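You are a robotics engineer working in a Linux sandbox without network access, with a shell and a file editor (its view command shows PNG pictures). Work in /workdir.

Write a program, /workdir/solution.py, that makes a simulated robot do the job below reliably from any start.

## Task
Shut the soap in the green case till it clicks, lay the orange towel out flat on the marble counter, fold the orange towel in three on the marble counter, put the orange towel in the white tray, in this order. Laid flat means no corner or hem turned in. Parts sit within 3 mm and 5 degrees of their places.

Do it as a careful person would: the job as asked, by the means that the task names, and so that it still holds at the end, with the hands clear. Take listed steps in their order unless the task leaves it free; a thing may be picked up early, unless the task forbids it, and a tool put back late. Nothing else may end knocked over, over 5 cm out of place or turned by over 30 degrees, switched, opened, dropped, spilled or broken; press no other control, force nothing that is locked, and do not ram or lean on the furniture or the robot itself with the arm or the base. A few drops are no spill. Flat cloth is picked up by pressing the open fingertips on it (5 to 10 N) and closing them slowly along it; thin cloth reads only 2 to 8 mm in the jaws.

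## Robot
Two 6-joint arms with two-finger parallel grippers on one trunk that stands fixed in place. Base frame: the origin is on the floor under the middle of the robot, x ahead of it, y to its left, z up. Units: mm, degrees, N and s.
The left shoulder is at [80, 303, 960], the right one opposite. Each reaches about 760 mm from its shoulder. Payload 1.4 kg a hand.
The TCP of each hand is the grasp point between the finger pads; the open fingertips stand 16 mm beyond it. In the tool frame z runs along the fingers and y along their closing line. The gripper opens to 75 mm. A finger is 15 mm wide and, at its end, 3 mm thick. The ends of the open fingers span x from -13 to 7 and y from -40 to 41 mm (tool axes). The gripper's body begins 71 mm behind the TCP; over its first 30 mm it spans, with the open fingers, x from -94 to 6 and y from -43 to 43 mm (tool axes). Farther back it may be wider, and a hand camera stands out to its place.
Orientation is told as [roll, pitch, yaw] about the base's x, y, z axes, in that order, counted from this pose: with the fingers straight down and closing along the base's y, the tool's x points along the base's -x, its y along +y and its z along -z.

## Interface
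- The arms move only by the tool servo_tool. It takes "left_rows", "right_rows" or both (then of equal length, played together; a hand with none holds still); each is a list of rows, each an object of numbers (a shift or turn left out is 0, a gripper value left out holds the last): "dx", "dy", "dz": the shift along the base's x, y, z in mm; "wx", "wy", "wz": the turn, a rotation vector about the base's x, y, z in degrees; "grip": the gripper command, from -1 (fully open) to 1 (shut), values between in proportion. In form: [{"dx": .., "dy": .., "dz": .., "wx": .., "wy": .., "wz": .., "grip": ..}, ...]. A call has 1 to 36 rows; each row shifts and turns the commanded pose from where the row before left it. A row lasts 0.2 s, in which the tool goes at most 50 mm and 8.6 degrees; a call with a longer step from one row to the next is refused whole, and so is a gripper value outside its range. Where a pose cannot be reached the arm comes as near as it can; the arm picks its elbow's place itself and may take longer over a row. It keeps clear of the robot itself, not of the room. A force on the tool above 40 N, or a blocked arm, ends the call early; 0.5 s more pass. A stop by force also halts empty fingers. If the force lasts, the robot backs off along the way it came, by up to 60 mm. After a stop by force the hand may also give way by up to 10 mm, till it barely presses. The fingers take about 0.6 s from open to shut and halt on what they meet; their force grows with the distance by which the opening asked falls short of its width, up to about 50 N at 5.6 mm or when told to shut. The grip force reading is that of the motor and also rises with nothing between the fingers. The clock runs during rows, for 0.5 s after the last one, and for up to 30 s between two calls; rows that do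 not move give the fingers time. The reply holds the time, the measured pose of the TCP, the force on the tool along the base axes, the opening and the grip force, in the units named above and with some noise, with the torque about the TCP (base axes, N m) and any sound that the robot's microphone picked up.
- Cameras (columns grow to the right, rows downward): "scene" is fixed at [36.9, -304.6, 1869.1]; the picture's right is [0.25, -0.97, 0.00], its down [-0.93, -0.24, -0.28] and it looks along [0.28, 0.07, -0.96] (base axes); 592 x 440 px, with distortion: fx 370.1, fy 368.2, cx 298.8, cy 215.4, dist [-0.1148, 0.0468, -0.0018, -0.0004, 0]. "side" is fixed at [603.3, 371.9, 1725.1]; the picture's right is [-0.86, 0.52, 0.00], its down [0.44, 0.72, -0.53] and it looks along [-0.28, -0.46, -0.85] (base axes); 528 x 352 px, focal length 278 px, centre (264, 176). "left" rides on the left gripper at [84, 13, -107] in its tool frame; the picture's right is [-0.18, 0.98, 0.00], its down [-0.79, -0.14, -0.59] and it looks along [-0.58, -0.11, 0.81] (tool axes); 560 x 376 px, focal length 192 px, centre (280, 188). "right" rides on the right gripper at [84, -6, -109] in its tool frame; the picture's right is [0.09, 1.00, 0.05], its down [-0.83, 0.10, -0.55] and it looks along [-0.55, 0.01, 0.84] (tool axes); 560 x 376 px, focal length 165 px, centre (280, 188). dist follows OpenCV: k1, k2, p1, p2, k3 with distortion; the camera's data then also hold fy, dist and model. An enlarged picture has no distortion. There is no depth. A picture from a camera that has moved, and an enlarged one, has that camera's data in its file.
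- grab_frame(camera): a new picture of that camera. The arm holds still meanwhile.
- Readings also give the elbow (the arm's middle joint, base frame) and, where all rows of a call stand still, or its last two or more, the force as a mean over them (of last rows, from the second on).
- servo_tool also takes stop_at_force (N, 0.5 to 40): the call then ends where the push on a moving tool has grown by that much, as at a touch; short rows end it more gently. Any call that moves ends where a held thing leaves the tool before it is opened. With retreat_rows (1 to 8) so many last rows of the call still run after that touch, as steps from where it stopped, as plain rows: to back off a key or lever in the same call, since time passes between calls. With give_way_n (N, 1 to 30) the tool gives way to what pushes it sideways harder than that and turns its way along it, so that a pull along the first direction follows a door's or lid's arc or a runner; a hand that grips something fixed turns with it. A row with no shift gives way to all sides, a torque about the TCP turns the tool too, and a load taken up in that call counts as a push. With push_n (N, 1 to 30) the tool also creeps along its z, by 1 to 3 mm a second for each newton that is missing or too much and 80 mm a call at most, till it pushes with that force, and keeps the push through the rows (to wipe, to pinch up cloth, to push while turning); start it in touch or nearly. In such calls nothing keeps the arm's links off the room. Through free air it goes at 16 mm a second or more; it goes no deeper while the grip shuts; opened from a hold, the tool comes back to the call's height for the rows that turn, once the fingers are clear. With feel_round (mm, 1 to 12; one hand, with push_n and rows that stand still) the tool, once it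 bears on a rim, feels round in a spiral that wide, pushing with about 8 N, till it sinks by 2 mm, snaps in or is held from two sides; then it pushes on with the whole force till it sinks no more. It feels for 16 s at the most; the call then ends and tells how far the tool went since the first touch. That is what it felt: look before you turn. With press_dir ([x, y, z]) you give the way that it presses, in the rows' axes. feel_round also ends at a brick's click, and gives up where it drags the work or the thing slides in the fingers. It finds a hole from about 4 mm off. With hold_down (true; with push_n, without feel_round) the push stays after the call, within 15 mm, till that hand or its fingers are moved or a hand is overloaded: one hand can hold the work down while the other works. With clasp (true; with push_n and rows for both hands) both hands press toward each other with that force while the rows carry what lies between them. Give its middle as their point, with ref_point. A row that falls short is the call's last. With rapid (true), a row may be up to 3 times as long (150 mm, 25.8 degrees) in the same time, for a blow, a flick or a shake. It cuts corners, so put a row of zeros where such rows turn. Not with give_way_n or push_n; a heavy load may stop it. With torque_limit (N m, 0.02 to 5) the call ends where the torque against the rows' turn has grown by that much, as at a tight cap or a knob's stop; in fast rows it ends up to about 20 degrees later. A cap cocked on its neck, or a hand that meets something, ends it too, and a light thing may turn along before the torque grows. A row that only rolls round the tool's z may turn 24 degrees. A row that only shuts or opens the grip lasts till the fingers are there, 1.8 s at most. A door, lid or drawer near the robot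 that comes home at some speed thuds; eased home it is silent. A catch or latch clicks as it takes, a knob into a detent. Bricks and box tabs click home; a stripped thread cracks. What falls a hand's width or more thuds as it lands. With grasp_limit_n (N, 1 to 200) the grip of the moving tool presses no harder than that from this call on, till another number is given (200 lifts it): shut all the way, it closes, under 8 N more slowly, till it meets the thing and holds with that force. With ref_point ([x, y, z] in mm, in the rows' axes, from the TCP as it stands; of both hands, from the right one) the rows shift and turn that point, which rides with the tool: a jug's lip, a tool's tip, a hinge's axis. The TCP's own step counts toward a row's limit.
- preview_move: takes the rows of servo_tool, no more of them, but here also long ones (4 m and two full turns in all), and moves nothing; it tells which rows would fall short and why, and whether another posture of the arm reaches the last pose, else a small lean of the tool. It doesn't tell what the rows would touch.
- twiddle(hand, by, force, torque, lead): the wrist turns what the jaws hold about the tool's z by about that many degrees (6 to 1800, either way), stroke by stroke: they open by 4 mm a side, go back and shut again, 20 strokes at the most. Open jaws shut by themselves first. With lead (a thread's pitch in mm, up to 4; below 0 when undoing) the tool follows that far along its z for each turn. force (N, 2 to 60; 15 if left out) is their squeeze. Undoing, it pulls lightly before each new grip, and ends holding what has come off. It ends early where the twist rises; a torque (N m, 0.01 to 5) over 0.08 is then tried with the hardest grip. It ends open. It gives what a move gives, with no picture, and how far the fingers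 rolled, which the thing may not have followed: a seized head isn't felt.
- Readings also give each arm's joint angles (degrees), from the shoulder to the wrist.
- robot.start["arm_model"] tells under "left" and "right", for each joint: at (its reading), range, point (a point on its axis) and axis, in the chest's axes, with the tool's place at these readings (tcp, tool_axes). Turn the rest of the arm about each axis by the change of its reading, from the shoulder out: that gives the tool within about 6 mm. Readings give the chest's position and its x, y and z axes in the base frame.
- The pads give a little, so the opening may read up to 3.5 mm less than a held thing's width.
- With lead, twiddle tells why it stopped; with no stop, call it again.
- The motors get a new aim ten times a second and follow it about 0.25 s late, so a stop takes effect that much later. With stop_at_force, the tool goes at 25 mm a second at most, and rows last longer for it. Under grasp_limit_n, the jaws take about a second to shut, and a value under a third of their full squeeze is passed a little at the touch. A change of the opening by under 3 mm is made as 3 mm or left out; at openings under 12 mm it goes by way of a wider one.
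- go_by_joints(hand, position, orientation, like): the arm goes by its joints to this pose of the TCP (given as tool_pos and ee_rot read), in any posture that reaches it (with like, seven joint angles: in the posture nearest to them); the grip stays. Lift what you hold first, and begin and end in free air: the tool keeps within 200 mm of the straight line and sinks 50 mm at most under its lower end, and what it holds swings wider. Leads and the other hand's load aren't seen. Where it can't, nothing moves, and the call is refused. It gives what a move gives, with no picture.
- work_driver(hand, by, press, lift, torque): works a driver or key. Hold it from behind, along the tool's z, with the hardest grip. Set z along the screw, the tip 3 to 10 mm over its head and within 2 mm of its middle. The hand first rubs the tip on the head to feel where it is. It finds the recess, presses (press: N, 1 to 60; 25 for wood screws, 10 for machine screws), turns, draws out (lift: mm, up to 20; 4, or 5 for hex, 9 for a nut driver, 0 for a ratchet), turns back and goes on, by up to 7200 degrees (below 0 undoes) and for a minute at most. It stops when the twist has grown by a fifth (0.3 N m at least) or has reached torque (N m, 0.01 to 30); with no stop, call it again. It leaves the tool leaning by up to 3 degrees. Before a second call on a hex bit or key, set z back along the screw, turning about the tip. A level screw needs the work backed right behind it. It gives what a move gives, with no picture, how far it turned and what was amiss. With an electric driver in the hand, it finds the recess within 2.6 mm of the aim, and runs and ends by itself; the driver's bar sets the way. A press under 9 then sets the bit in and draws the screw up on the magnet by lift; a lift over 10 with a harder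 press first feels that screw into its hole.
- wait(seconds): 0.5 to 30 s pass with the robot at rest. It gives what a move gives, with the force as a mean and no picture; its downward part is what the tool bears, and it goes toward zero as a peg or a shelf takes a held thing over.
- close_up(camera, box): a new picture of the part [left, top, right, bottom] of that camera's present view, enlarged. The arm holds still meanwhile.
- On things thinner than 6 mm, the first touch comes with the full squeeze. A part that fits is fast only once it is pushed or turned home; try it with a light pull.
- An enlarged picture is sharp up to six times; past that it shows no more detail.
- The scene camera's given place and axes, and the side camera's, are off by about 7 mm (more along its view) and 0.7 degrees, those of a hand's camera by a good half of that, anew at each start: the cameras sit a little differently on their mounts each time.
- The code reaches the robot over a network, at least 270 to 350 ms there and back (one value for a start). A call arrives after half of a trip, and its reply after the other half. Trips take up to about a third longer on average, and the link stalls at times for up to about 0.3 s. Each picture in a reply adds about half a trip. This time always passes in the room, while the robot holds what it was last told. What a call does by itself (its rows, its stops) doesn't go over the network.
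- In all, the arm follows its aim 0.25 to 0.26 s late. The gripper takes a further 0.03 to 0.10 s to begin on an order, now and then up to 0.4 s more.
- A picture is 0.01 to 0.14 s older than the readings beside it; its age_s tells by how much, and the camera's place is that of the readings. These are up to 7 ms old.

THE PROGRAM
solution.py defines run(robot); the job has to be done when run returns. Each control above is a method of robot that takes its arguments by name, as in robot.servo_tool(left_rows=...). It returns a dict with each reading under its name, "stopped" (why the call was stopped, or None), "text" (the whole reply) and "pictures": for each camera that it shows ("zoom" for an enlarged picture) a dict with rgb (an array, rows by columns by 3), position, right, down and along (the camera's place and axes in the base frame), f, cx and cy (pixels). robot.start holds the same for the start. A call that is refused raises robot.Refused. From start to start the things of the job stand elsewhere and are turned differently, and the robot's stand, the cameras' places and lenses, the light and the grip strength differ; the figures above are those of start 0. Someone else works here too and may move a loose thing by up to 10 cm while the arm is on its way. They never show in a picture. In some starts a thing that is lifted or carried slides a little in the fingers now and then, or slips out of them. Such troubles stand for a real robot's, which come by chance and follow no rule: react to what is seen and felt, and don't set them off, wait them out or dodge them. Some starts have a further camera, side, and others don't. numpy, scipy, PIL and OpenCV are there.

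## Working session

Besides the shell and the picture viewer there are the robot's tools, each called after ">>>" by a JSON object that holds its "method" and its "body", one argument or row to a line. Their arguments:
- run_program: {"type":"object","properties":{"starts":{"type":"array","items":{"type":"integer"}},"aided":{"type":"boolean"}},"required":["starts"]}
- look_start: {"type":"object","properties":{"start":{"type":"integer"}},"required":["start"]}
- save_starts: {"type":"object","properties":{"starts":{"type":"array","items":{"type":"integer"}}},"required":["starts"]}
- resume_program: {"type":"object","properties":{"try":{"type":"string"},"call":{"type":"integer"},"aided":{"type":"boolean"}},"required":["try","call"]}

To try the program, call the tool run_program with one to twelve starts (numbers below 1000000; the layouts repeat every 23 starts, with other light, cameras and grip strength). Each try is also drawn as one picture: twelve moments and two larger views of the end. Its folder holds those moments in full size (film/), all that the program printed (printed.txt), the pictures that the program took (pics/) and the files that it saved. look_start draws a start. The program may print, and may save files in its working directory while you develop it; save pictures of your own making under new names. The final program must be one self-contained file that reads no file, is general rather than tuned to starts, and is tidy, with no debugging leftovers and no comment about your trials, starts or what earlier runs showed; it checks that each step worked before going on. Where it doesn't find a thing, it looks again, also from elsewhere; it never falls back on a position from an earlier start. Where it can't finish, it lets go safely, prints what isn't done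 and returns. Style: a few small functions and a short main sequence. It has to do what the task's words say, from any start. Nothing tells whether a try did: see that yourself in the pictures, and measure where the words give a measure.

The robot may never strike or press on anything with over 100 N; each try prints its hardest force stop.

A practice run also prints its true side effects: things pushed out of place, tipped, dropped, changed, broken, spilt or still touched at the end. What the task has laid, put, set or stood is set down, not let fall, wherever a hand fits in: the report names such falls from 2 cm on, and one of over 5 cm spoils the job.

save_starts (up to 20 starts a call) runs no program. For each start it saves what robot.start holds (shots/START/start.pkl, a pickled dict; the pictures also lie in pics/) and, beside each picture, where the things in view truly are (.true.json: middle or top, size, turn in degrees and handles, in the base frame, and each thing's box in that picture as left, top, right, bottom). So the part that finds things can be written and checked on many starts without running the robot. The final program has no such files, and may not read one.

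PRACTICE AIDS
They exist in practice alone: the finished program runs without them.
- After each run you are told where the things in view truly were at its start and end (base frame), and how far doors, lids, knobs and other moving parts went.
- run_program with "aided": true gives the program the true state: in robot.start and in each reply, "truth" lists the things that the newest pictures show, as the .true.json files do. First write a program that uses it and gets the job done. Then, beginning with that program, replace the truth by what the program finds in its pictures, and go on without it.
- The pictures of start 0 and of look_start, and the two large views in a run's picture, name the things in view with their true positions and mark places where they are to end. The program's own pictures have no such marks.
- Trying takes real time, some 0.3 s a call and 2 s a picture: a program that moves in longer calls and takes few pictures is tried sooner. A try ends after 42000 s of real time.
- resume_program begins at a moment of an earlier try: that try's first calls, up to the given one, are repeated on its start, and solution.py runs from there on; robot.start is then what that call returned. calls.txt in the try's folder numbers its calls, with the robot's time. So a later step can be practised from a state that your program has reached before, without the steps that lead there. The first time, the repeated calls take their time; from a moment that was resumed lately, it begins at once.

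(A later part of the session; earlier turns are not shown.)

View /workdir/v/a.png

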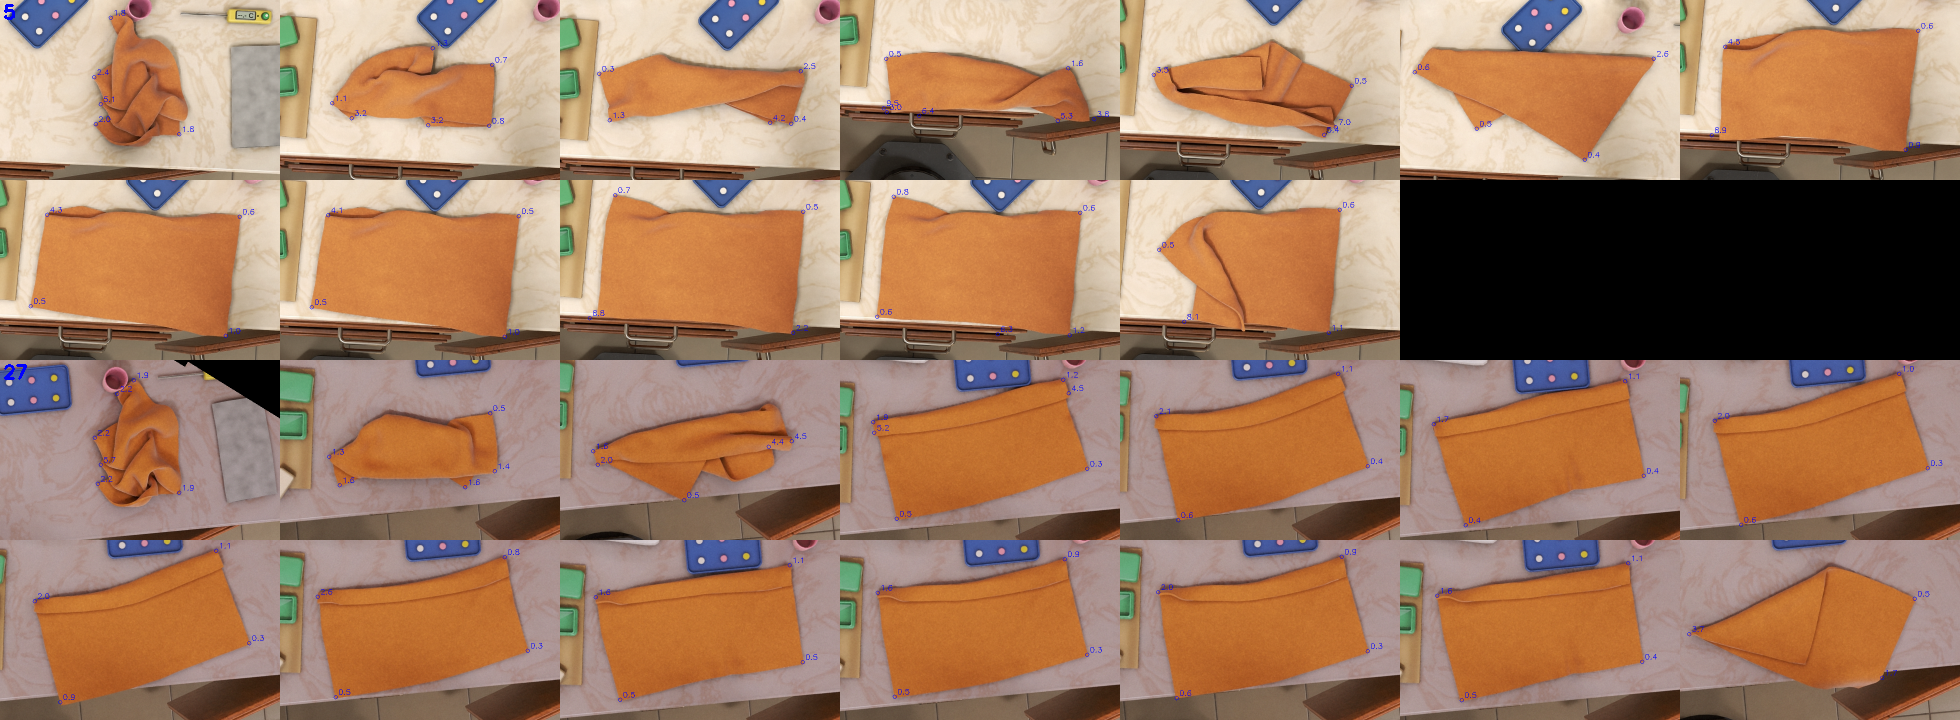

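```bash
cd /workdir && wc -l src/*.py && cat src/a_arm.py src/b_see.py
```

```text
  210 src/a_arm.py
  212 src/b_see.py
  188 src/c_counter.py
  351 src/d_towel.py
  129 src/e_fold.py
  415 src/f_soap.py
   23 src/g_main.py
 1528 total
from collections import namedtuple
from itertools import product

import cv2
import numpy as np
from scipy import ndimage, optimize
from scipy.spatial.transform import Rotation
from hooks import DBG

UP = np.array([0.0, 0.0, 1.0])
DOWN = np.diag([-1.0, 1.0, -1.0])            # tool axes with the fingers straight down
TIP = 16.0                                   # the fingertips stand this far beyond the TCP
UPPER_ARM, FOREARM, WRIST, ELBOW_KINK = 264.0, 252.2, 74.0, 13.76
WRIST_TO_TIP = np.array([44.0, 0.0, 166.3 + TIP])
LOW = np.array([-140.0, -80.0, 30.0, -84.0, -84.0, -114.0])     # usable joint ranges
HIGH = np.array([140.0, 112.0, 165.0, 85.0, 84.0, 114.0])
FRICTION = np.array([0.41, 0.8, 0.6, 0.55, 0.5, 0.38])          # how far each joint trails its command
BACKLASH = np.array([0.13, 0, 0, 0, 0, 0])                      # the part of this that its reading does not show
STIFFNESS = np.array([24.0, 24.0, 24.0, 12.0, 12.0, 12.0])      # N mm per degree squared


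class Failed(Exception):
    """A step could not be done."""


# ---------------------------------------------------------------- geometry and arms

def rot(vector):
    return Rotation.from_rotvec(vector, degrees=True).as_matrix()


def rotvec(matrix):
    return Rotation.from_matrix(matrix).as_rotvec(degrees=True)


def unit(vector):
    return np.asarray(vector, float) / max(np.linalg.norm(vector), 1e-9)


def heading(vector):
    return np.degrees(np.arctan2(vector[1], vector[0]))


def toward(degrees):
    return np.array([np.cos(np.radians(degrees)), np.sin(np.radians(degrees)), 0.0])


def wrapped(degrees, period=360):
    return (degrees + period / 2) % period - period / 2


def tool_axes(yaw, lean=0.0, lean_heading=None):
    """Fingers down and turned by yaw, then leaning so that they point toward lean_heading (or yaw)."""
    return rot(toward((yaw if lean_heading is None else lean_heading) - 90) * lean) @ rot(UP * yaw) @ DOWN


def arm_joints(tip, axes):
    """Joint angles that put the fingertips at tip, counted from the arm's root."""
    wrist = tip - axes @ WRIST_TO_TIP
    local = rot(-UP * heading(wrist)) @ axes
    pitch, swing = np.arctan2(local[0, 2], -local[2, 2]), np.arcsin(np.clip(local[1, 2], -1, 1))
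    out, up = np.hypot(*wrist[:2]) - 20 - WRIST * np.sin(pitch), wrist[2] + WRIST * np.cos(pitch)
    bend = np.arccos(np.clip((out**2 + up**2 - UPPER_ARM**2 - FOREARM**2) / (2 * UPPER_ARM * FOREARM), -1, 0.965))
    shoulder = np.arctan2(out, up) - np.arctan2(FOREARM * np.sin(bend), UPPER_ARM + FOREARM * np.cos(bend))
    shoulder, bend, pitch, swing = np.degrees([shoulder, bend, pitch, swing])
    roll = heading((rot([-swing, 0, 0]) @ rot([0, pitch, 0]) @ local @ DOWN)[:, 0])
    elbow = bend + ELBOW_KINK
    return np.array([heading(wrist), shoulder, elbow, 180 - pitch - shoulder - elbow, swing, roll])


def arm_pose(joints):
    """Place of the fingertips, counted from the arm's root, and the tool's axes."""
    turn, shoulder, elbow, wrist, swing, roll = joints
    angles = np.radians([shoulder, shoulder + elbow - ELBOW_KINK, shoulder + elbow + wrist])
    links = np.array([UPPER_ARM, FOREARM, WRIST])
    axes = rot(UP * turn) @ rot([0, shoulder + elbow + wrist - 180, 0]) @ rot([swing, 0, 0]) @ rot(UP * roll) @ DOWN
    return toward(turn) * (20 + links @ np.sin(angles)) + UP * (links @ np.cos(angles)) + axes @ WRIST_TO_TIP, axes


def grip_row(width):
    return {"grip": float(np.clip(1 - width / 37.5, -1, 1))}


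class Arm:
    """One arm. Its poses are those of the fingertips; its moves make up for the friction in its joints."""

    def __init__(self, robot, side):
        self.robot, self.side, self.reply, self.heard = robot, side, robot.start, ""
        self.root = np.array([60.0, 300.0 if side == "left" else -300.0, 960.0])
        self.error = np.zeros(9)                             # of the joint readings and of the root's place
        self.doubt = np.diag([1.0, 1, 1, 2, 2, 3, 12, 12, 12])**2
        self.resync()

    def resync(self):
        self.sent, (self.lead, self.bias, self.strain) = self.reading(), np.zeros((3, 6))
        self.aim, self.goal = self.posture(), self.pose()

    def reading(self, reply=None):
        reply = reply or self.reply
        axes = Rotation.from_euler("xyz", reply[self.side + "_ee_rot"], degrees=True).as_matrix() @ DOWN
        return reply[self.side + "_tool_pos"] + TIP * axes[:, 2] - self.root, axes

    def posture(self):
        return arm_joints(*self.reading()) - BACKLASH * self.lead / FRICTION

    def pose(self):
        return self.forward(self.posture())

    def width(self):
        return self.reply[self.side + "_gripper_width"]

    def joints(self, tip, axes):
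        return arm_joints(tip - self.root - self.error[6:], axes) - self.error[:6]

    def forward(self, joints):
        tip, axes = arm_pose(joints + self.error[:6])
        return tip + self.root + self.error[6:], axes

    def correct(self, tip, axes, noise):
        """Learns from the pose at which the tool is seen to be, by one step of a Kalman filter."""
        joints = self.posture()

        def miss(change):
            place, turn = self.forward(joints + change[:6])
            return np.r_[place + change[6:] - tip, rotvec(turn @ axes.T)]

        slope = np.array([miss(change) - miss(-change) for change in np.eye(9)]).T / 2
        doubt = self.doubt + np.diag([0.1] * 6 + [2.0] * 3)**2
        gain = doubt @ slope.T @ np.linalg.inv(slope @ doubt @ slope.T + np.diag([noise] * 3 + [0.4 * noise] * 3)**2)
        self.error -= gain @ miss(np.zeros(9))
        self.doubt = doubt - gain @ slope @ doubt
        self.goal = self.forward(self.aim)

    def slack(self, tip, axes):
        """Degrees left to the nearest joint limit; negative out of reach."""
        joints = self.joints(tip, axes)
        return min((joints - LOW).min(), (HIGH - joints).min())

    def rows_to(self, joints):
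        tip, axes = arm_pose(np.clip(joints + self.lead + self.bias + self.strain, LOW - 1, HIGH + 1))
        step = np.r_[tip - self.sent[0] - TIP * (axes - self.sent[1])[:, 2], rotvec(axes @ self.sent[1].T)]
        count = int(max(np.linalg.norm(step[:3]) / 49, np.linalg.norm(step[3:]) / 8.5)) + 1
        self.sent = tip, axes
        return [dict(zip(("dx", "dy", "dz", "wx", "wy", "wz"), map(float, step / count)))] * count

    def through(self, postures):
        """Rows that take the joints through these postures."""
        rows = []
        for joints in np.clip(postures, LOW, HIGH):
            self.lead = np.clip(self.lead + 8 * (joints - self.aim), -FRICTION, FRICTION)
            self.aim = joints
            rows += self.rows_to(joints)
        self.goal = self.forward(self.aim)
        return rows

    def line(self, tip, axes=None, speed=200.0):
        """Rows for a straight move from the last goal."""
        shift, change = tip - self.goal[0], self.joints(tip, self.goal[1] if axes is None else axes) - self.aim
        count = int(max(np.linalg.norm(shift) / (0.2 * speed), np.abs(change).max() / 7)) + 1
        return self.through([self.joints(self.goal[0] + shift * s, self.forward(self.aim + change * s)[1])
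                             for s in np.arange(1, count + 1) / count])

    def bear_down(self, force):
        """Rows that make the fingertips press straight down with this force from now on."""
        levers = np.array([self.forward(self.aim + step)[0][2] for step in np.eye(6)]) - self.goal[0][2]
        self.strain = -force * levers / STIFFNESS
        return self.rows_to(self.aim)

    def swing_to(self, joints):
        """Rows for a move by the joints, for long ways through free air."""
        count = int(np.max(np.abs(joints - self.aim) / [6, 6, 6, 7, 7, 7.5])) + 1
        return self.through(np.linspace(self.aim, joints, count + 1)[1:])

    def play(self, rows, **options):
        return together([self], [rows], **options)

    def move(self, tip, axes=None, speed=200.0):
        return self.play(self.line(tip, axes, speed))

    def settle(self, within, tries=6):
        """Nudges the joints until the tool reads as being at its goal; tells whether nothing has stopped it."""
        for _ in range(tries):
            if np.linalg.norm(self.pose()[0] - self.goal[0]) < within:
                break
            error = self.aim - self.posture()
            lagging = error * self.lead > 0
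            self.bias = np.clip(self.bias + np.where(lagging, 0.8, 0.3) * error, -1.5, 1.5)
            self.lead = np.where(np.abs(error) > 0.1, np.sign(error) * FRICTION * np.where(lagging, 1, .8), self.lead)
            if not self.play(self.rows_to(self.aim) + [{}]):
                return False
        return True


def together(arms, row_lists, **options):
    """Runs rows on these arms at once; tells whether they ran to their end."""
    count = max(map(len, row_lists))
    for first in range(0, count, 36):
        rows = {arm.side + "_rows": (rows + [{}] * count)[first:min(first + 36, count)]
                for arm, rows in zip(arms, row_lists)}
        reply = arms[0].robot.servo_tool(**rows, **options)
        for arm in arms:
            arm.reply, arm.heard = reply, arm.heard + (reply.get("heard") or "")
        if "out of reach" in reply["text"]:
            DBG("stopped", reply, rows)
        if reply["stopped"] or "out of reach" in reply["text"] and "short by 0.0 mm" not in reply["text"]:
            DBG("stopped", reply)
            for arm in arms:
                arm.resync()
            return False
    return True
from a_arm import *


# ---------------------------------------------------------------- pictures

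def project(camera, points):
    """Pixel coordinates of points in the base frame."""
    local = (np.asarray(points, float) - camera["position"]) @ camera_axes(camera)
    x, y = (local[..., i] / np.maximum(local[..., 2], 1.0) for i in (0, 1))
    if "dist" in camera:
        k1, k2, p1, p2, k3 = camera["dist"]
        r = np.minimum(x * x + y * y, 2.0)
        gain = 1 + k1 * r + k2 * r**2 + k3 * r**3
        x, y = x * gain + 2 * p1 * x * y + p2 * (r + 2 * x * x), y * gain + p1 * (r + 2 * y * y) + 2 * p2 * x * y
    return np.stack([camera["f"] * x + camera["cx"], camera.get("fy", camera["f"]) * y + camera["cy"]], -1) - 0.5


def camera_axes(camera):
    return np.column_stack([camera["right"], camera["down"], camera["along"]])


def sample(image, pixels):
    pixels = np.asarray(pixels, np.float32)
    return cv2.remap(image, pixels[..., 0], pixels[..., 1], cv2.INTER_LINEAR, borderMode=cv2.BORDER_REPLICATE)


def in_picture(camera, pixels, margin=0):
    return np.all((pixels >= margin) & (pixels <= np.array(camera["rgb"].shape[1::-1]) - 1 - margin), -1)


class TopView:
    """Pictures laid onto a level plane round a point; columns run along x, rows along y."""

    def __init__(self, middle, half, step):
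        self.origin, self.step = np.asarray(middle, float) - np.r_[np.broadcast_to(half, 2), 0], step
        columns, rows = (2 * np.broadcast_to(half, 2) / step).astype(int)
        self.points = self.place(np.stack(np.meshgrid(np.arange(columns), np.arange(rows)), -1))
        self.rgb = np.zeros((rows, columns, 3), np.float32)
        self.seen = np.zeros((rows, columns), bool)

    def add(self, camera):
        pixels = project(camera, self.points)
        new = in_picture(camera, pixels, 1) & ~self.seen
        self.rgb[new] = sample(camera["rgb"], pixels)[new]
        self.seen, self.eye = self.seen | new, camera["position"]
        return self

    def place(self, pixels):
        pixels = np.asarray(pixels, float)
        return self.origin + self.step * np.concatenate([pixels, 0 * pixels[..., :1]], -1)

    def lowered(self, place, level):
        """Where a point at this level lies that shows at this place in the view."""
        ray = np.r_[place[:2], self.origin[2]] - self.eye
        return self.eye + ray * (level - self.eye[2]) / ray[2]

    def pixel(self, points):
        return (np.asarray(points)[..., :2] - self.origin[:2]) / self.step


def survey(robot, middle, half, step=1.0):
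    """A sharp top view, pieced together from close-ups of the scene camera."""
    view, scene = TopView(middle, half, step), robot.start["pictures"]["scene"]
    size = np.array(scene["rgb"].shape[1::-1], float)
    tile = 0.9 * size * min(1.0, step * scene["f"] / np.linalg.norm(scene["position"] - middle))
    pixels = project(scene, view.points[::8, ::8]).reshape(-1, 2)
    pixels = pixels[in_picture(scene, pixels)]
    if len(pixels) == 0:
        return view
    low, high = np.maximum(pixels.min(0) - 4, 0), np.minimum(pixels.max(0) + 4, size)
    tile = (high - low) / np.ceil((high - low) / tile - 0.15).clip(1)
    for cell in np.unique((pixels - low) // tile, axis=0):
        box = np.r_[np.maximum(low + cell * tile - 3, 0), np.minimum(low + (cell + 1) * tile + 3, size)]
        view.add(robot.close_up(camera="scene", box=box.tolist())["pictures"]["zoom"])
    return view


def blur(image, sigma):
    return cv2.GaussianBlur(np.asarray(image, np.float32), (0, 0), sigma)


def grown(mask, radius):
    """The mask grown by so many pixels; shrunk if the radius is negative."""
    if radius < 0:
        return ~grown(~mask, -radius)
    return cv2.distanceTransform((~mask).astype(np.uint8), cv2.DIST_L2, 5) <= radius


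def blobs(mask, least=1):
    """The connected parts of a mask with at least so many pixels, largest first."""
    _, labels, stats, _ = cv2.connectedComponentsWithStats(mask.astype(np.uint8))
    return [labels == i for i in 1 + np.argsort(-stats[1:, 4]) if stats[i, 4] >= least]


def outline(mask):
    contours, _ = cv2.findContours(mask.astype(np.uint8), cv2.RETR_EXTERNAL, cv2.CHAIN_APPROX_NONE)
    return max(contours, key=len)[:, 0].astype(np.float32)


def shades(rgb, where=None):
    """Brightness, redness (against green) and yellowness (green against blue), as logs relative to the marble."""
    logs = np.log(blur(rgb, 0.7) + 6)
    values = np.stack([logs.max(-1), logs[..., 0] - logs[..., 1], logs[..., 1] - logs[..., 2]], -1)
    pale = values.reshape(-1, 3)[::7] if where is None else values[where][::7]
    pale = pale[(np.abs(pale[:, 1] - 0.05) < 0.3) & (pale[:, 1] + pale[:, 2] < 0.5)]
    if len(pale) > 20:
        values -= np.median(pale[pale[:, 0] > np.percentile(pale[:, 0], 95) - 0.45], 0)
    return np.moveaxis(values, -1, 0)


def veins(view):
    """The marble's pattern in a top view, and where bare marble shows."""
    bright, red, yellow = shades(view.rgb, view.seen)
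    bare = grown(view.seen & (bright > -0.6) & (np.abs(red) < 0.13) & (np.abs(yellow) < 0.2), -3)
    weight, tint = bare.astype(np.float32), red + yellow - 0.5 * bright
    fine, coarse = (blur(tint * weight, s) / (blur(weight, s) + 1e-3) for s in (1.2, 5.0))
    return np.clip(fine - coarse, -0.05, 0.05) * weight, bare


def moved_camera(camera, position, axes):
    return dict(camera, position=position, right=axes[:, 0], down=axes[:, 1], along=axes[:, 2])


def match_veins(camera, chart, middle, search):
    """Pairs of places on the chart and pixels of the camera that show the same veins."""
    view, half = TopView(middle, 220, chart.step).add(camera), 18
    pattern, bare = veins(view)
    cover = cv2.blur(bare.astype(np.float32), (2 * half, 2 * half))
    padded, places, pixels = np.pad(chart.pattern, search + half), [], []
    for row in range(half, len(pattern) - half, half):
        for column in range(half, len(pattern) - half, half):
            place = view.place([column, row])
            x, y = np.round(chart.pixel(place)).astype(int)
            if cover[row, column] < 0.65 or not (0 <= y < chart.seen.shape[0] and 0 <= x < chart.seen.shape[1]):
                continue
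            scores = cv2.matchTemplate(padded[y:y + 2 * (search + half), x:x + 2 * (search + half)],
                                       pattern[row - half:row + half, column - half:column + half],
                                       cv2.TM_CCORR_NORMED)
            _, best, _, (u, v) = cv2.minMaxLoc(scores[1:-1, 1:-1])
            if best > 0.45:
                fine = [(c - a) / max(4 * b - 2 * a - 2 * c, 1e-3) for a, b, c in (scores[v + 1, u:u + 3], scores[v:v + 3, u + 1])]
                places.append(chart.place(np.array([x + u, y + v]) + 1 - search + np.clip(fine, -1, 1)))
                pixels.append(project(camera, place))
    return np.array(places), np.array(pixels)


def locate_camera(camera, chart):
    """The hand camera with its place and axes as the marble's veins tell them, or None."""
    lens = np.array([[camera["f"], 0, camera["cx"] - 0.5], [0, camera["f"], camera["cy"] - 0.5], [0, 0, 1]])
    middle = np.r_[(camera["position"] + 100 * camera["along"])[:2], chart.origin[2]]
    for search, tolerance in ((55, 5.0), (6, 2.0)):
        places, pixels = match_veins(camera, chart, middle, search)
        if len(places) < 10:
            return None
        _, good = cv2.findHomography(places[:, :2], pixels, cv2.RANSAC, tolerance, maxIters=5000)
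        if good is None or good.sum() < 10:
            return None
        axes = camera_axes(camera)
        turn, shift = cv2.solvePnPRefineLM(places[good[:, 0] > 0] - middle, pixels[good[:, 0] > 0], lens, None,
                                           cv2.Rodrigues(axes.T)[0], axes.T @ (middle - camera["position"])[:, None])
        axes = cv2.Rodrigues(turn)[0].T
        camera = moved_camera(camera, middle - axes @ shift[:, 0], axes)
        camera["matches"] = int(good.sum())
    return camera


def fingertips(camera, guesses):
    """Pixels of the two fingertips: the ends of the dark grey wedges that rise from the picture's foot."""
    bright, red, yellow = shades(camera["rgb"])
    across = unit(guesses[1] - guesses[0])
    outward, found = np.array([across[1], -across[0]]), []
    for guess in guesses:
        near = np.linalg.norm(np.indices(bright.shape)[::-1] - guess[:, None, None], axis=0) < 0.11 * camera["f"]
        dark, pale = np.percentile(bright[near], [2, 65])
        wedges = blobs(near & (np.exp(bright) < 0.6 * np.exp(dark) + 0.4 * np.exp(pale)), 100)
        if pale - dark < 0.3 or not wedges:
            return None
        points = np.argwhere(wedges[0])[:, ::-1]
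        height = points @ outward
        found.append(points[height > np.sort(height)[-5] - 0.006 * camera["f"]].mean(0))
    return np.array(found)


OPEN_TIPS = np.array([[4.0, -38.3, 0.0], [4.0, 38.3, 0.0]])


def mount_error(camera, place, axes):
    """How far the hand camera sits from its stated place, in tool axes, told by the open fingertips."""
    tips = place + OPEN_TIPS @ axes.T
    found = fingertips(camera, project(camera, tips))
    if found is None:
        return None
    fit = optimize.least_squares(lambda e: (project(camera, tips - axes @ e) - found).ravel(), np.zeros(3))
    return fit.x if np.linalg.norm(fit.x) < 30 and np.abs(fit.fun).max() < 5 else None


def find_oblong(view, fill, size, yaws):
    """Score, middle and heading of the oblong of this size that has the sharpest rim and the most fill."""
    bright, red, yellow = shades(view.rgb, view.seen)
    reach, (long, short), options = int(0.6 * max(fill.shape)), (np.array(size[:2]) / 2 / view.step).astype(int), []
    grid = view.step * np.moveaxis(np.mgrid[-reach:reach, -reach:reach, :1][..., 0], 0, -1)
    for yaw in yaws:
        places = view.points.mean((0, 1)) + grid @ rot(-UP * yaw)
        pixels, rims = view.pixel(places), []
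        tones = sample(np.dstack([bright, red + yellow]), pixels)
        for axis, half, length in ((0, long, short), (1, short, long)):
            steps = ndimage.uniform_filter1d(np.gradient(tones, axis=axis).clip(-0.03, 0.03), int(1.6 * length), 1 - axis)
            rims += [np.roll(blur(np.abs(steps).sum(-1), 1), shift, axis) for shift in (half, -half)]
        inside = cv2.blur(sample(np.float32(fill), pixels), (int(1.75 * short), int(1.85 * long)))
        scores = np.mean(np.sqrt(rims), 0)**2 * inside
        options.append((scores.max(), places.reshape(-1, 3)[scores.argmax()], yaw))
    return max(options, key=lambda option: option[0])
```

```bash
cd /workdir && cat src/c_counter.py src/g_main.py solution.py
```

```text
from b_see import *


# ---------------------------------------------------------------- the counter

LENGTH, WIDTH = 390.0, 240.0                 # of the towel


def orange_cloth(view, where):
    """Mask of the large orange thing near the middle of a top view, or None."""
    _, red, yellow = shades(view.rgb, where)
    warm, remote = red + yellow, 300 + np.linalg.norm(view.points - view.points.mean((0, 1)), axis=-1)
    cores = blobs(grown(where & (red > 0.21) & (warm > 0.58), -5 / view.step), 8000 / view.step**2)
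    if not cores:
        return None
    core = max(cores, key=lambda blob: np.sum(remote[blob]**-2))
    rich = (warm > 0.45 * np.median(warm[core])) & (red > 0.5 * np.median(red[core]))
    rich &= view.seen & (yellow > 0.03) & grown(core, 25 / view.step)
    return ndimage.binary_fill_holes(blobs(grown(grown(rich, -1.5), 1.5))[0])


def front_edge(view):
    """A point on the counter's front edge, and the heading that leads from it onto the counter."""
    bright, red, yellow = shades(view.rgb, view.seen)
    marble = view.seen & (bright > -0.35) & (np.abs(red) < 0.08) & (np.abs(yellow) < 0.14)
    tone = (bright - np.abs(red) - np.abs(yellow)).astype(np.float32)
    middle, best = view.points.mean((0, 1)), []
    depth, length = np.meshgrid(np.arange(-400, 200, view.step), np.arange(-700, 700, 8.0))
    for angle in np.arange(-15, 15, 0.25):
        pixels = view.pixel(middle + depth[..., None] * toward(angle) + length[..., None] * toward(angle + 90))
        tones, bare = sample(tone, pixels), sample(marble.astype(np.float32), pixels)
        inside = ndimage.uniform_filter1d(bare, 4, axis=1)[:, 7:]
        scores = (np.clip(np.abs(tones[:, 4:-3] - tones[:, :-7]) - 0.03, 0, 0.15) * inside).mean(0)
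        best.append((scores.max(), angle, depth[0, scores.argmax() + 3]))
    _, angle, depth = max(best)
    return middle + depth * toward(angle), angle


class Counter:
    """The marble top, with places on it told as depth from its front edge, side along that edge, and height."""

    def __init__(self, robot, hands):
        self.robot, self.hands = robot, hands
        park(hands)
        self.origin, self.yaw = front_edge(self.overview())
        self.axes = rot(UP * self.yaw)
        self.find_room()
        self.chart = survey(robot, self.at(170, self.end - 320), (250, 440))
        depth, side, _ = np.moveaxis(self.local(self.chart.points), -1, 0)
        self.chart.pattern = veins(self.chart)[0] * (depth > 20) * (side > self.end - 580)

    def at(self, depth, side, height=0.0):
        return self.origin + self.axes @ [depth, side, height]

    def local(self, points):
        return (points - self.origin) @ self.axes

    def behind_edge(self, view):
        return view.seen & (self.local(view.points)[..., 0] > 0)

    def overview(self):
        return TopView([500, 0, 765], (420, 1000), 3).add(self.robot.grab_frame(camera="scene")["pictures"]["scene"])

    def views(self, middle, half, step=1.0):
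        """Top views of a place, for as long as more are wanted: by the scene camera, wider, and by a hand's."""
        yield survey(self.robot, middle, half, step)
        yield survey(self.robot, middle, np.add(half, 100), step)
        hand = nearest(self.hands, middle)
        hand.play(hand.swing_to([heading(middle - hand.root), 15, 65, 65, 0, 0]))
        view = TopView(middle, np.add(half, 100), step).add(hand.picture())
        park(self.hands)
        yield view

    def look(self):
        """Takes the hands away and returns a fresh top view of the towel, with its mask and its points."""
        park(self.hands)
        rough = self.overview()
        towel = orange_cloth(rough, self.behind_edge(rough))
        for view in self.views(self.at(150, -300) if towel is None else rough.points[towel].mean(0), (220, 300)):
            view.towel = orange_cloth(view, self.behind_edge(view))
            if view.towel is not None:
                self.view, view.cloth = view, view.points[view.towel]
                return view
        raise Failed("the towel is not in sight")

    def find_room(self):
        """Notes the things round the towel, and the left end, the middle and the far side of the room they leave."""
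        close, view = self.look(), self.overview()
        places, (bright, red, yellow) = self.local(view.points), shades(view.rgb, self.behind_edge(view))
        taken = (np.abs(red + yellow) > 0.17) | (np.abs(red) > 0.15) | (bright < -0.7)
        taken &= view.seen & (places[..., 0] > 20) & ~grown(sample(np.uint8(close.towel), close.pixel(view.points)) > 0, 4)
        taken = grown(grown(taken, -3), 3)
        self.things, self.green = places[taken], red[taken] < -0.15
        heap, sides = self.local(close.cloth)[:, 1], self.things[self.things[:, 0] < 170, 1]
        self.end = sides[sides > heap.max() + 50].min(initial=heap.min() + 650)
        self.middle = np.clip(self.local(np.zeros(3))[1], self.end - 340, self.end - 230)
        behind = self.things[np.abs(self.things[:, 1] - self.middle) < LENGTH / 2 + 10, 0]
        self.far = np.clip(behind.min(initial=300) - 3, WIDTH - 8, WIDTH + 18)


class Hand(Arm):
    """An arm that checks by its camera where its fingertips truly are."""

    def __init__(self, robot, side):
        super().__init__(robot, side)
        self.mount = np.zeros(3)

    def yaw(self):
        return heading(self.goal[1][:, 1]) - 90

    def picture(self, points=None, margin=20):
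        """A picture from the hand's camera, enlarged round these points in the tool frame if any are given."""
        if points is None:
            camera = self.robot.grab_frame(camera=self.side)["pictures"][self.side]
        else:
            whole, (tip, axes) = self.robot.start["pictures"][self.side], self.reading(self.robot.start)
            pixels = project(whole, self.root + tip + points @ axes.T)
            box = np.clip([pixels.min(0) - margin, pixels.max(0) + margin], 0, whole["rgb"].shape[1::-1])
            camera = self.robot.close_up(camera=self.side, box=box.ravel().tolist())["pictures"]["zoom"]
        (read, read_axes), (tip, axes) = self.reading(), self.pose()
        seat = (camera["position"] - self.root - read) @ read_axes + self.mount
        return moved_camera(camera, tip + axes @ seat, axes @ read_axes.T @ camera_axes(camera))

    def find_fingertips(self):
        error = mount_error(self.picture(OPEN_TIPS, 32), *self.pose())
        if error is not None:
            self.mount = self.mount + error
        return error is not None

    def sight(self, chart):
        """Corrects the hand's pose by the marble's veins; tells whether they were recognised."""
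        camera, (tip, axes) = self.picture(), self.pose()
        found = locate_camera(camera, chart)
        if found is None or found["matches"] < 30:
            DBG("sight", found and found["matches"])
            return False
        turn = rotvec(camera_axes(found) @ camera_axes(camera).T)
        shift = found["position"] + rot(turn) @ (tip - camera["position"]) - tip
        DBG("sight", self.side, found["matches"], shift, turn)
        if np.linalg.norm(turn) > (2.5 if self.error.any() else 12):
            return False
        self.correct(tip + shift, rot(turn) @ axes, 0.6 + (50 / found["matches"])**3)
        return True

    def calibrate(self, counter, spot):
        """Finds out, over a bare spot of the marble, where the fingertips truly are: by sight, then by touch."""
        axes = self.leaning(spot, tool_axes(heading(spot - self.root), 5))
        self.play([grip_row(75)] + self.travel(spot + 70 * UP, axes, 60))
        if not (self.find_fingertips() and self.sight(counter.chart)):
            return False
        self.play([grip_row(10)] + self.line(spot + 15 * UP, speed=100) + self.line(spot - 10 * UP, speed=30))
        height = self.pose()[0][2] - spot[2] - 3 * abs(axes[2, 0])
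        DBG("say", "mount", self.mount, "touch", height.round(1), axes[2, 0].round(2))
        self.move(spot + 70 * UP, speed=100)
        self.mount += np.clip(height, -8, 8) * axes[2]
        self.error[8] -= np.clip(height, -8, 8)
        self.goal = self.forward(self.aim)
        return True

    def leaning(self, tip, axes):
        """These axes, leaned outward as far as the reach to tip demands."""
        for lean in np.arange(0, 85, 1.5):
            leaned = rot(toward(heading(tip - self.root) - 90) * lean) @ axes
            _, _, elbow, wrist, _, _ = self.joints(tip, leaned)
            if elbow > LOW[2] + 5 and wrist < HIGH[3] - 2:
                break
        return leaned

    def rise(self, level):
        """Rows that take the fingertips straight up to this level, if they are well below it."""
        above = np.r_[self.goal[0][:2], level]
        return self.line(above, self.leaning(above, self.goal[1])) if self.goal[0][2] < level - 30 else []

    def travel(self, tip, axes, height):
        """Rows that take the fingertips up, over at this height above tip, and down to it."""
        above = tip + height * UP
        return self.rise(above[2]) + self.swing_to(self.joints(above, self.leaning(above, axes))) + self.line(tip, axes)


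def nearest(hands, *places):
    return min(hands, key=lambda hand: max(np.linalg.norm(place - hand.root) for place in places))


def park(hands):
    """Swings the arms up and out to the sides, clear of the counter and of the scene camera's view."""
    rows = [hand.rise(885) + hand.swing_to([75 * np.sign(hand.root[1]), 0, 95, 80, 0, 0]) for hand in hands]
    if max(map(len, rows)) > 1:
        together(hands, rows)
from f_soap import *


# ---------------------------------------------------------------- the job

def calibrate(counter, hand):
    """Calibrates a hand over the nearest bare spot of the marble, or over another if that fails."""
    heap = counter.local(counter.view.cloth)[:, 1].max()
    side = min(max(counter.local(hand.root)[1], heap + 110), counter.end - 95)
    inward = np.sign(heap + counter.end - 2 * side)
    if not any(hand.calibrate(counter, counter.at(depth, side + inward * step)) for depth, step in ((70, 0), (100, 30), (50, 60))):
        raise Failed(f"the {hand.side} hand does not find its bearings")
    park([hand])


def stow_towel(counter, hands):
    """Lays the towel flat, folds it and puts it in the tray, starting over where it comes undone."""
    counter.find_room()
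    for _ in range(DBG("rounds", 4)):
        lay_out(counter, hands)
        if fold_in_three(counter, hands) and put_in_tray(counter, hands):
            return
    raise Failed("the towel does not stay folded")
import sys; sys.path[:0]=['/workdir/dev','/workdir/src']
from g_main import *
from hooks import wrap,S
import pickle,dbg
def setup(robot):
    H=Hand(robot,'left'),Hand(robot,'right');together(H,[[grip_row(75)]]*2)
    if robot.start['time_s']>5:
        d,hs=pickle.load(open('/workdir/dev/cal%d.pkl'%dbg.startno(),'rb'));C=Counter.__new__(Counter);C.__dict__.update(d,robot=robot,hands=H)
        for h,x in zip(H,hs): h.error,h.doubt,h.mount=x;h.resync()
        C.look();S['C']=C
        return C,H
    C=S['C']=Counter(robot,H)
    for h in H: calibrate(C,h)
    pickle.dump(({k:v for k,v in C.__dict__.items() if k not in('robot','hands','view')},[(h.error,h.doubt,h.mount) for h in H]),open('cal.pkl','wb'))
    print('room',C.end.round(),C.middle.round(),C.far.round(),'robot',C.local(np.zeros(3)))
    return C,H
@wrap
def run(robot):
    C,H=setup(robot);stow_towel(C,H)
```

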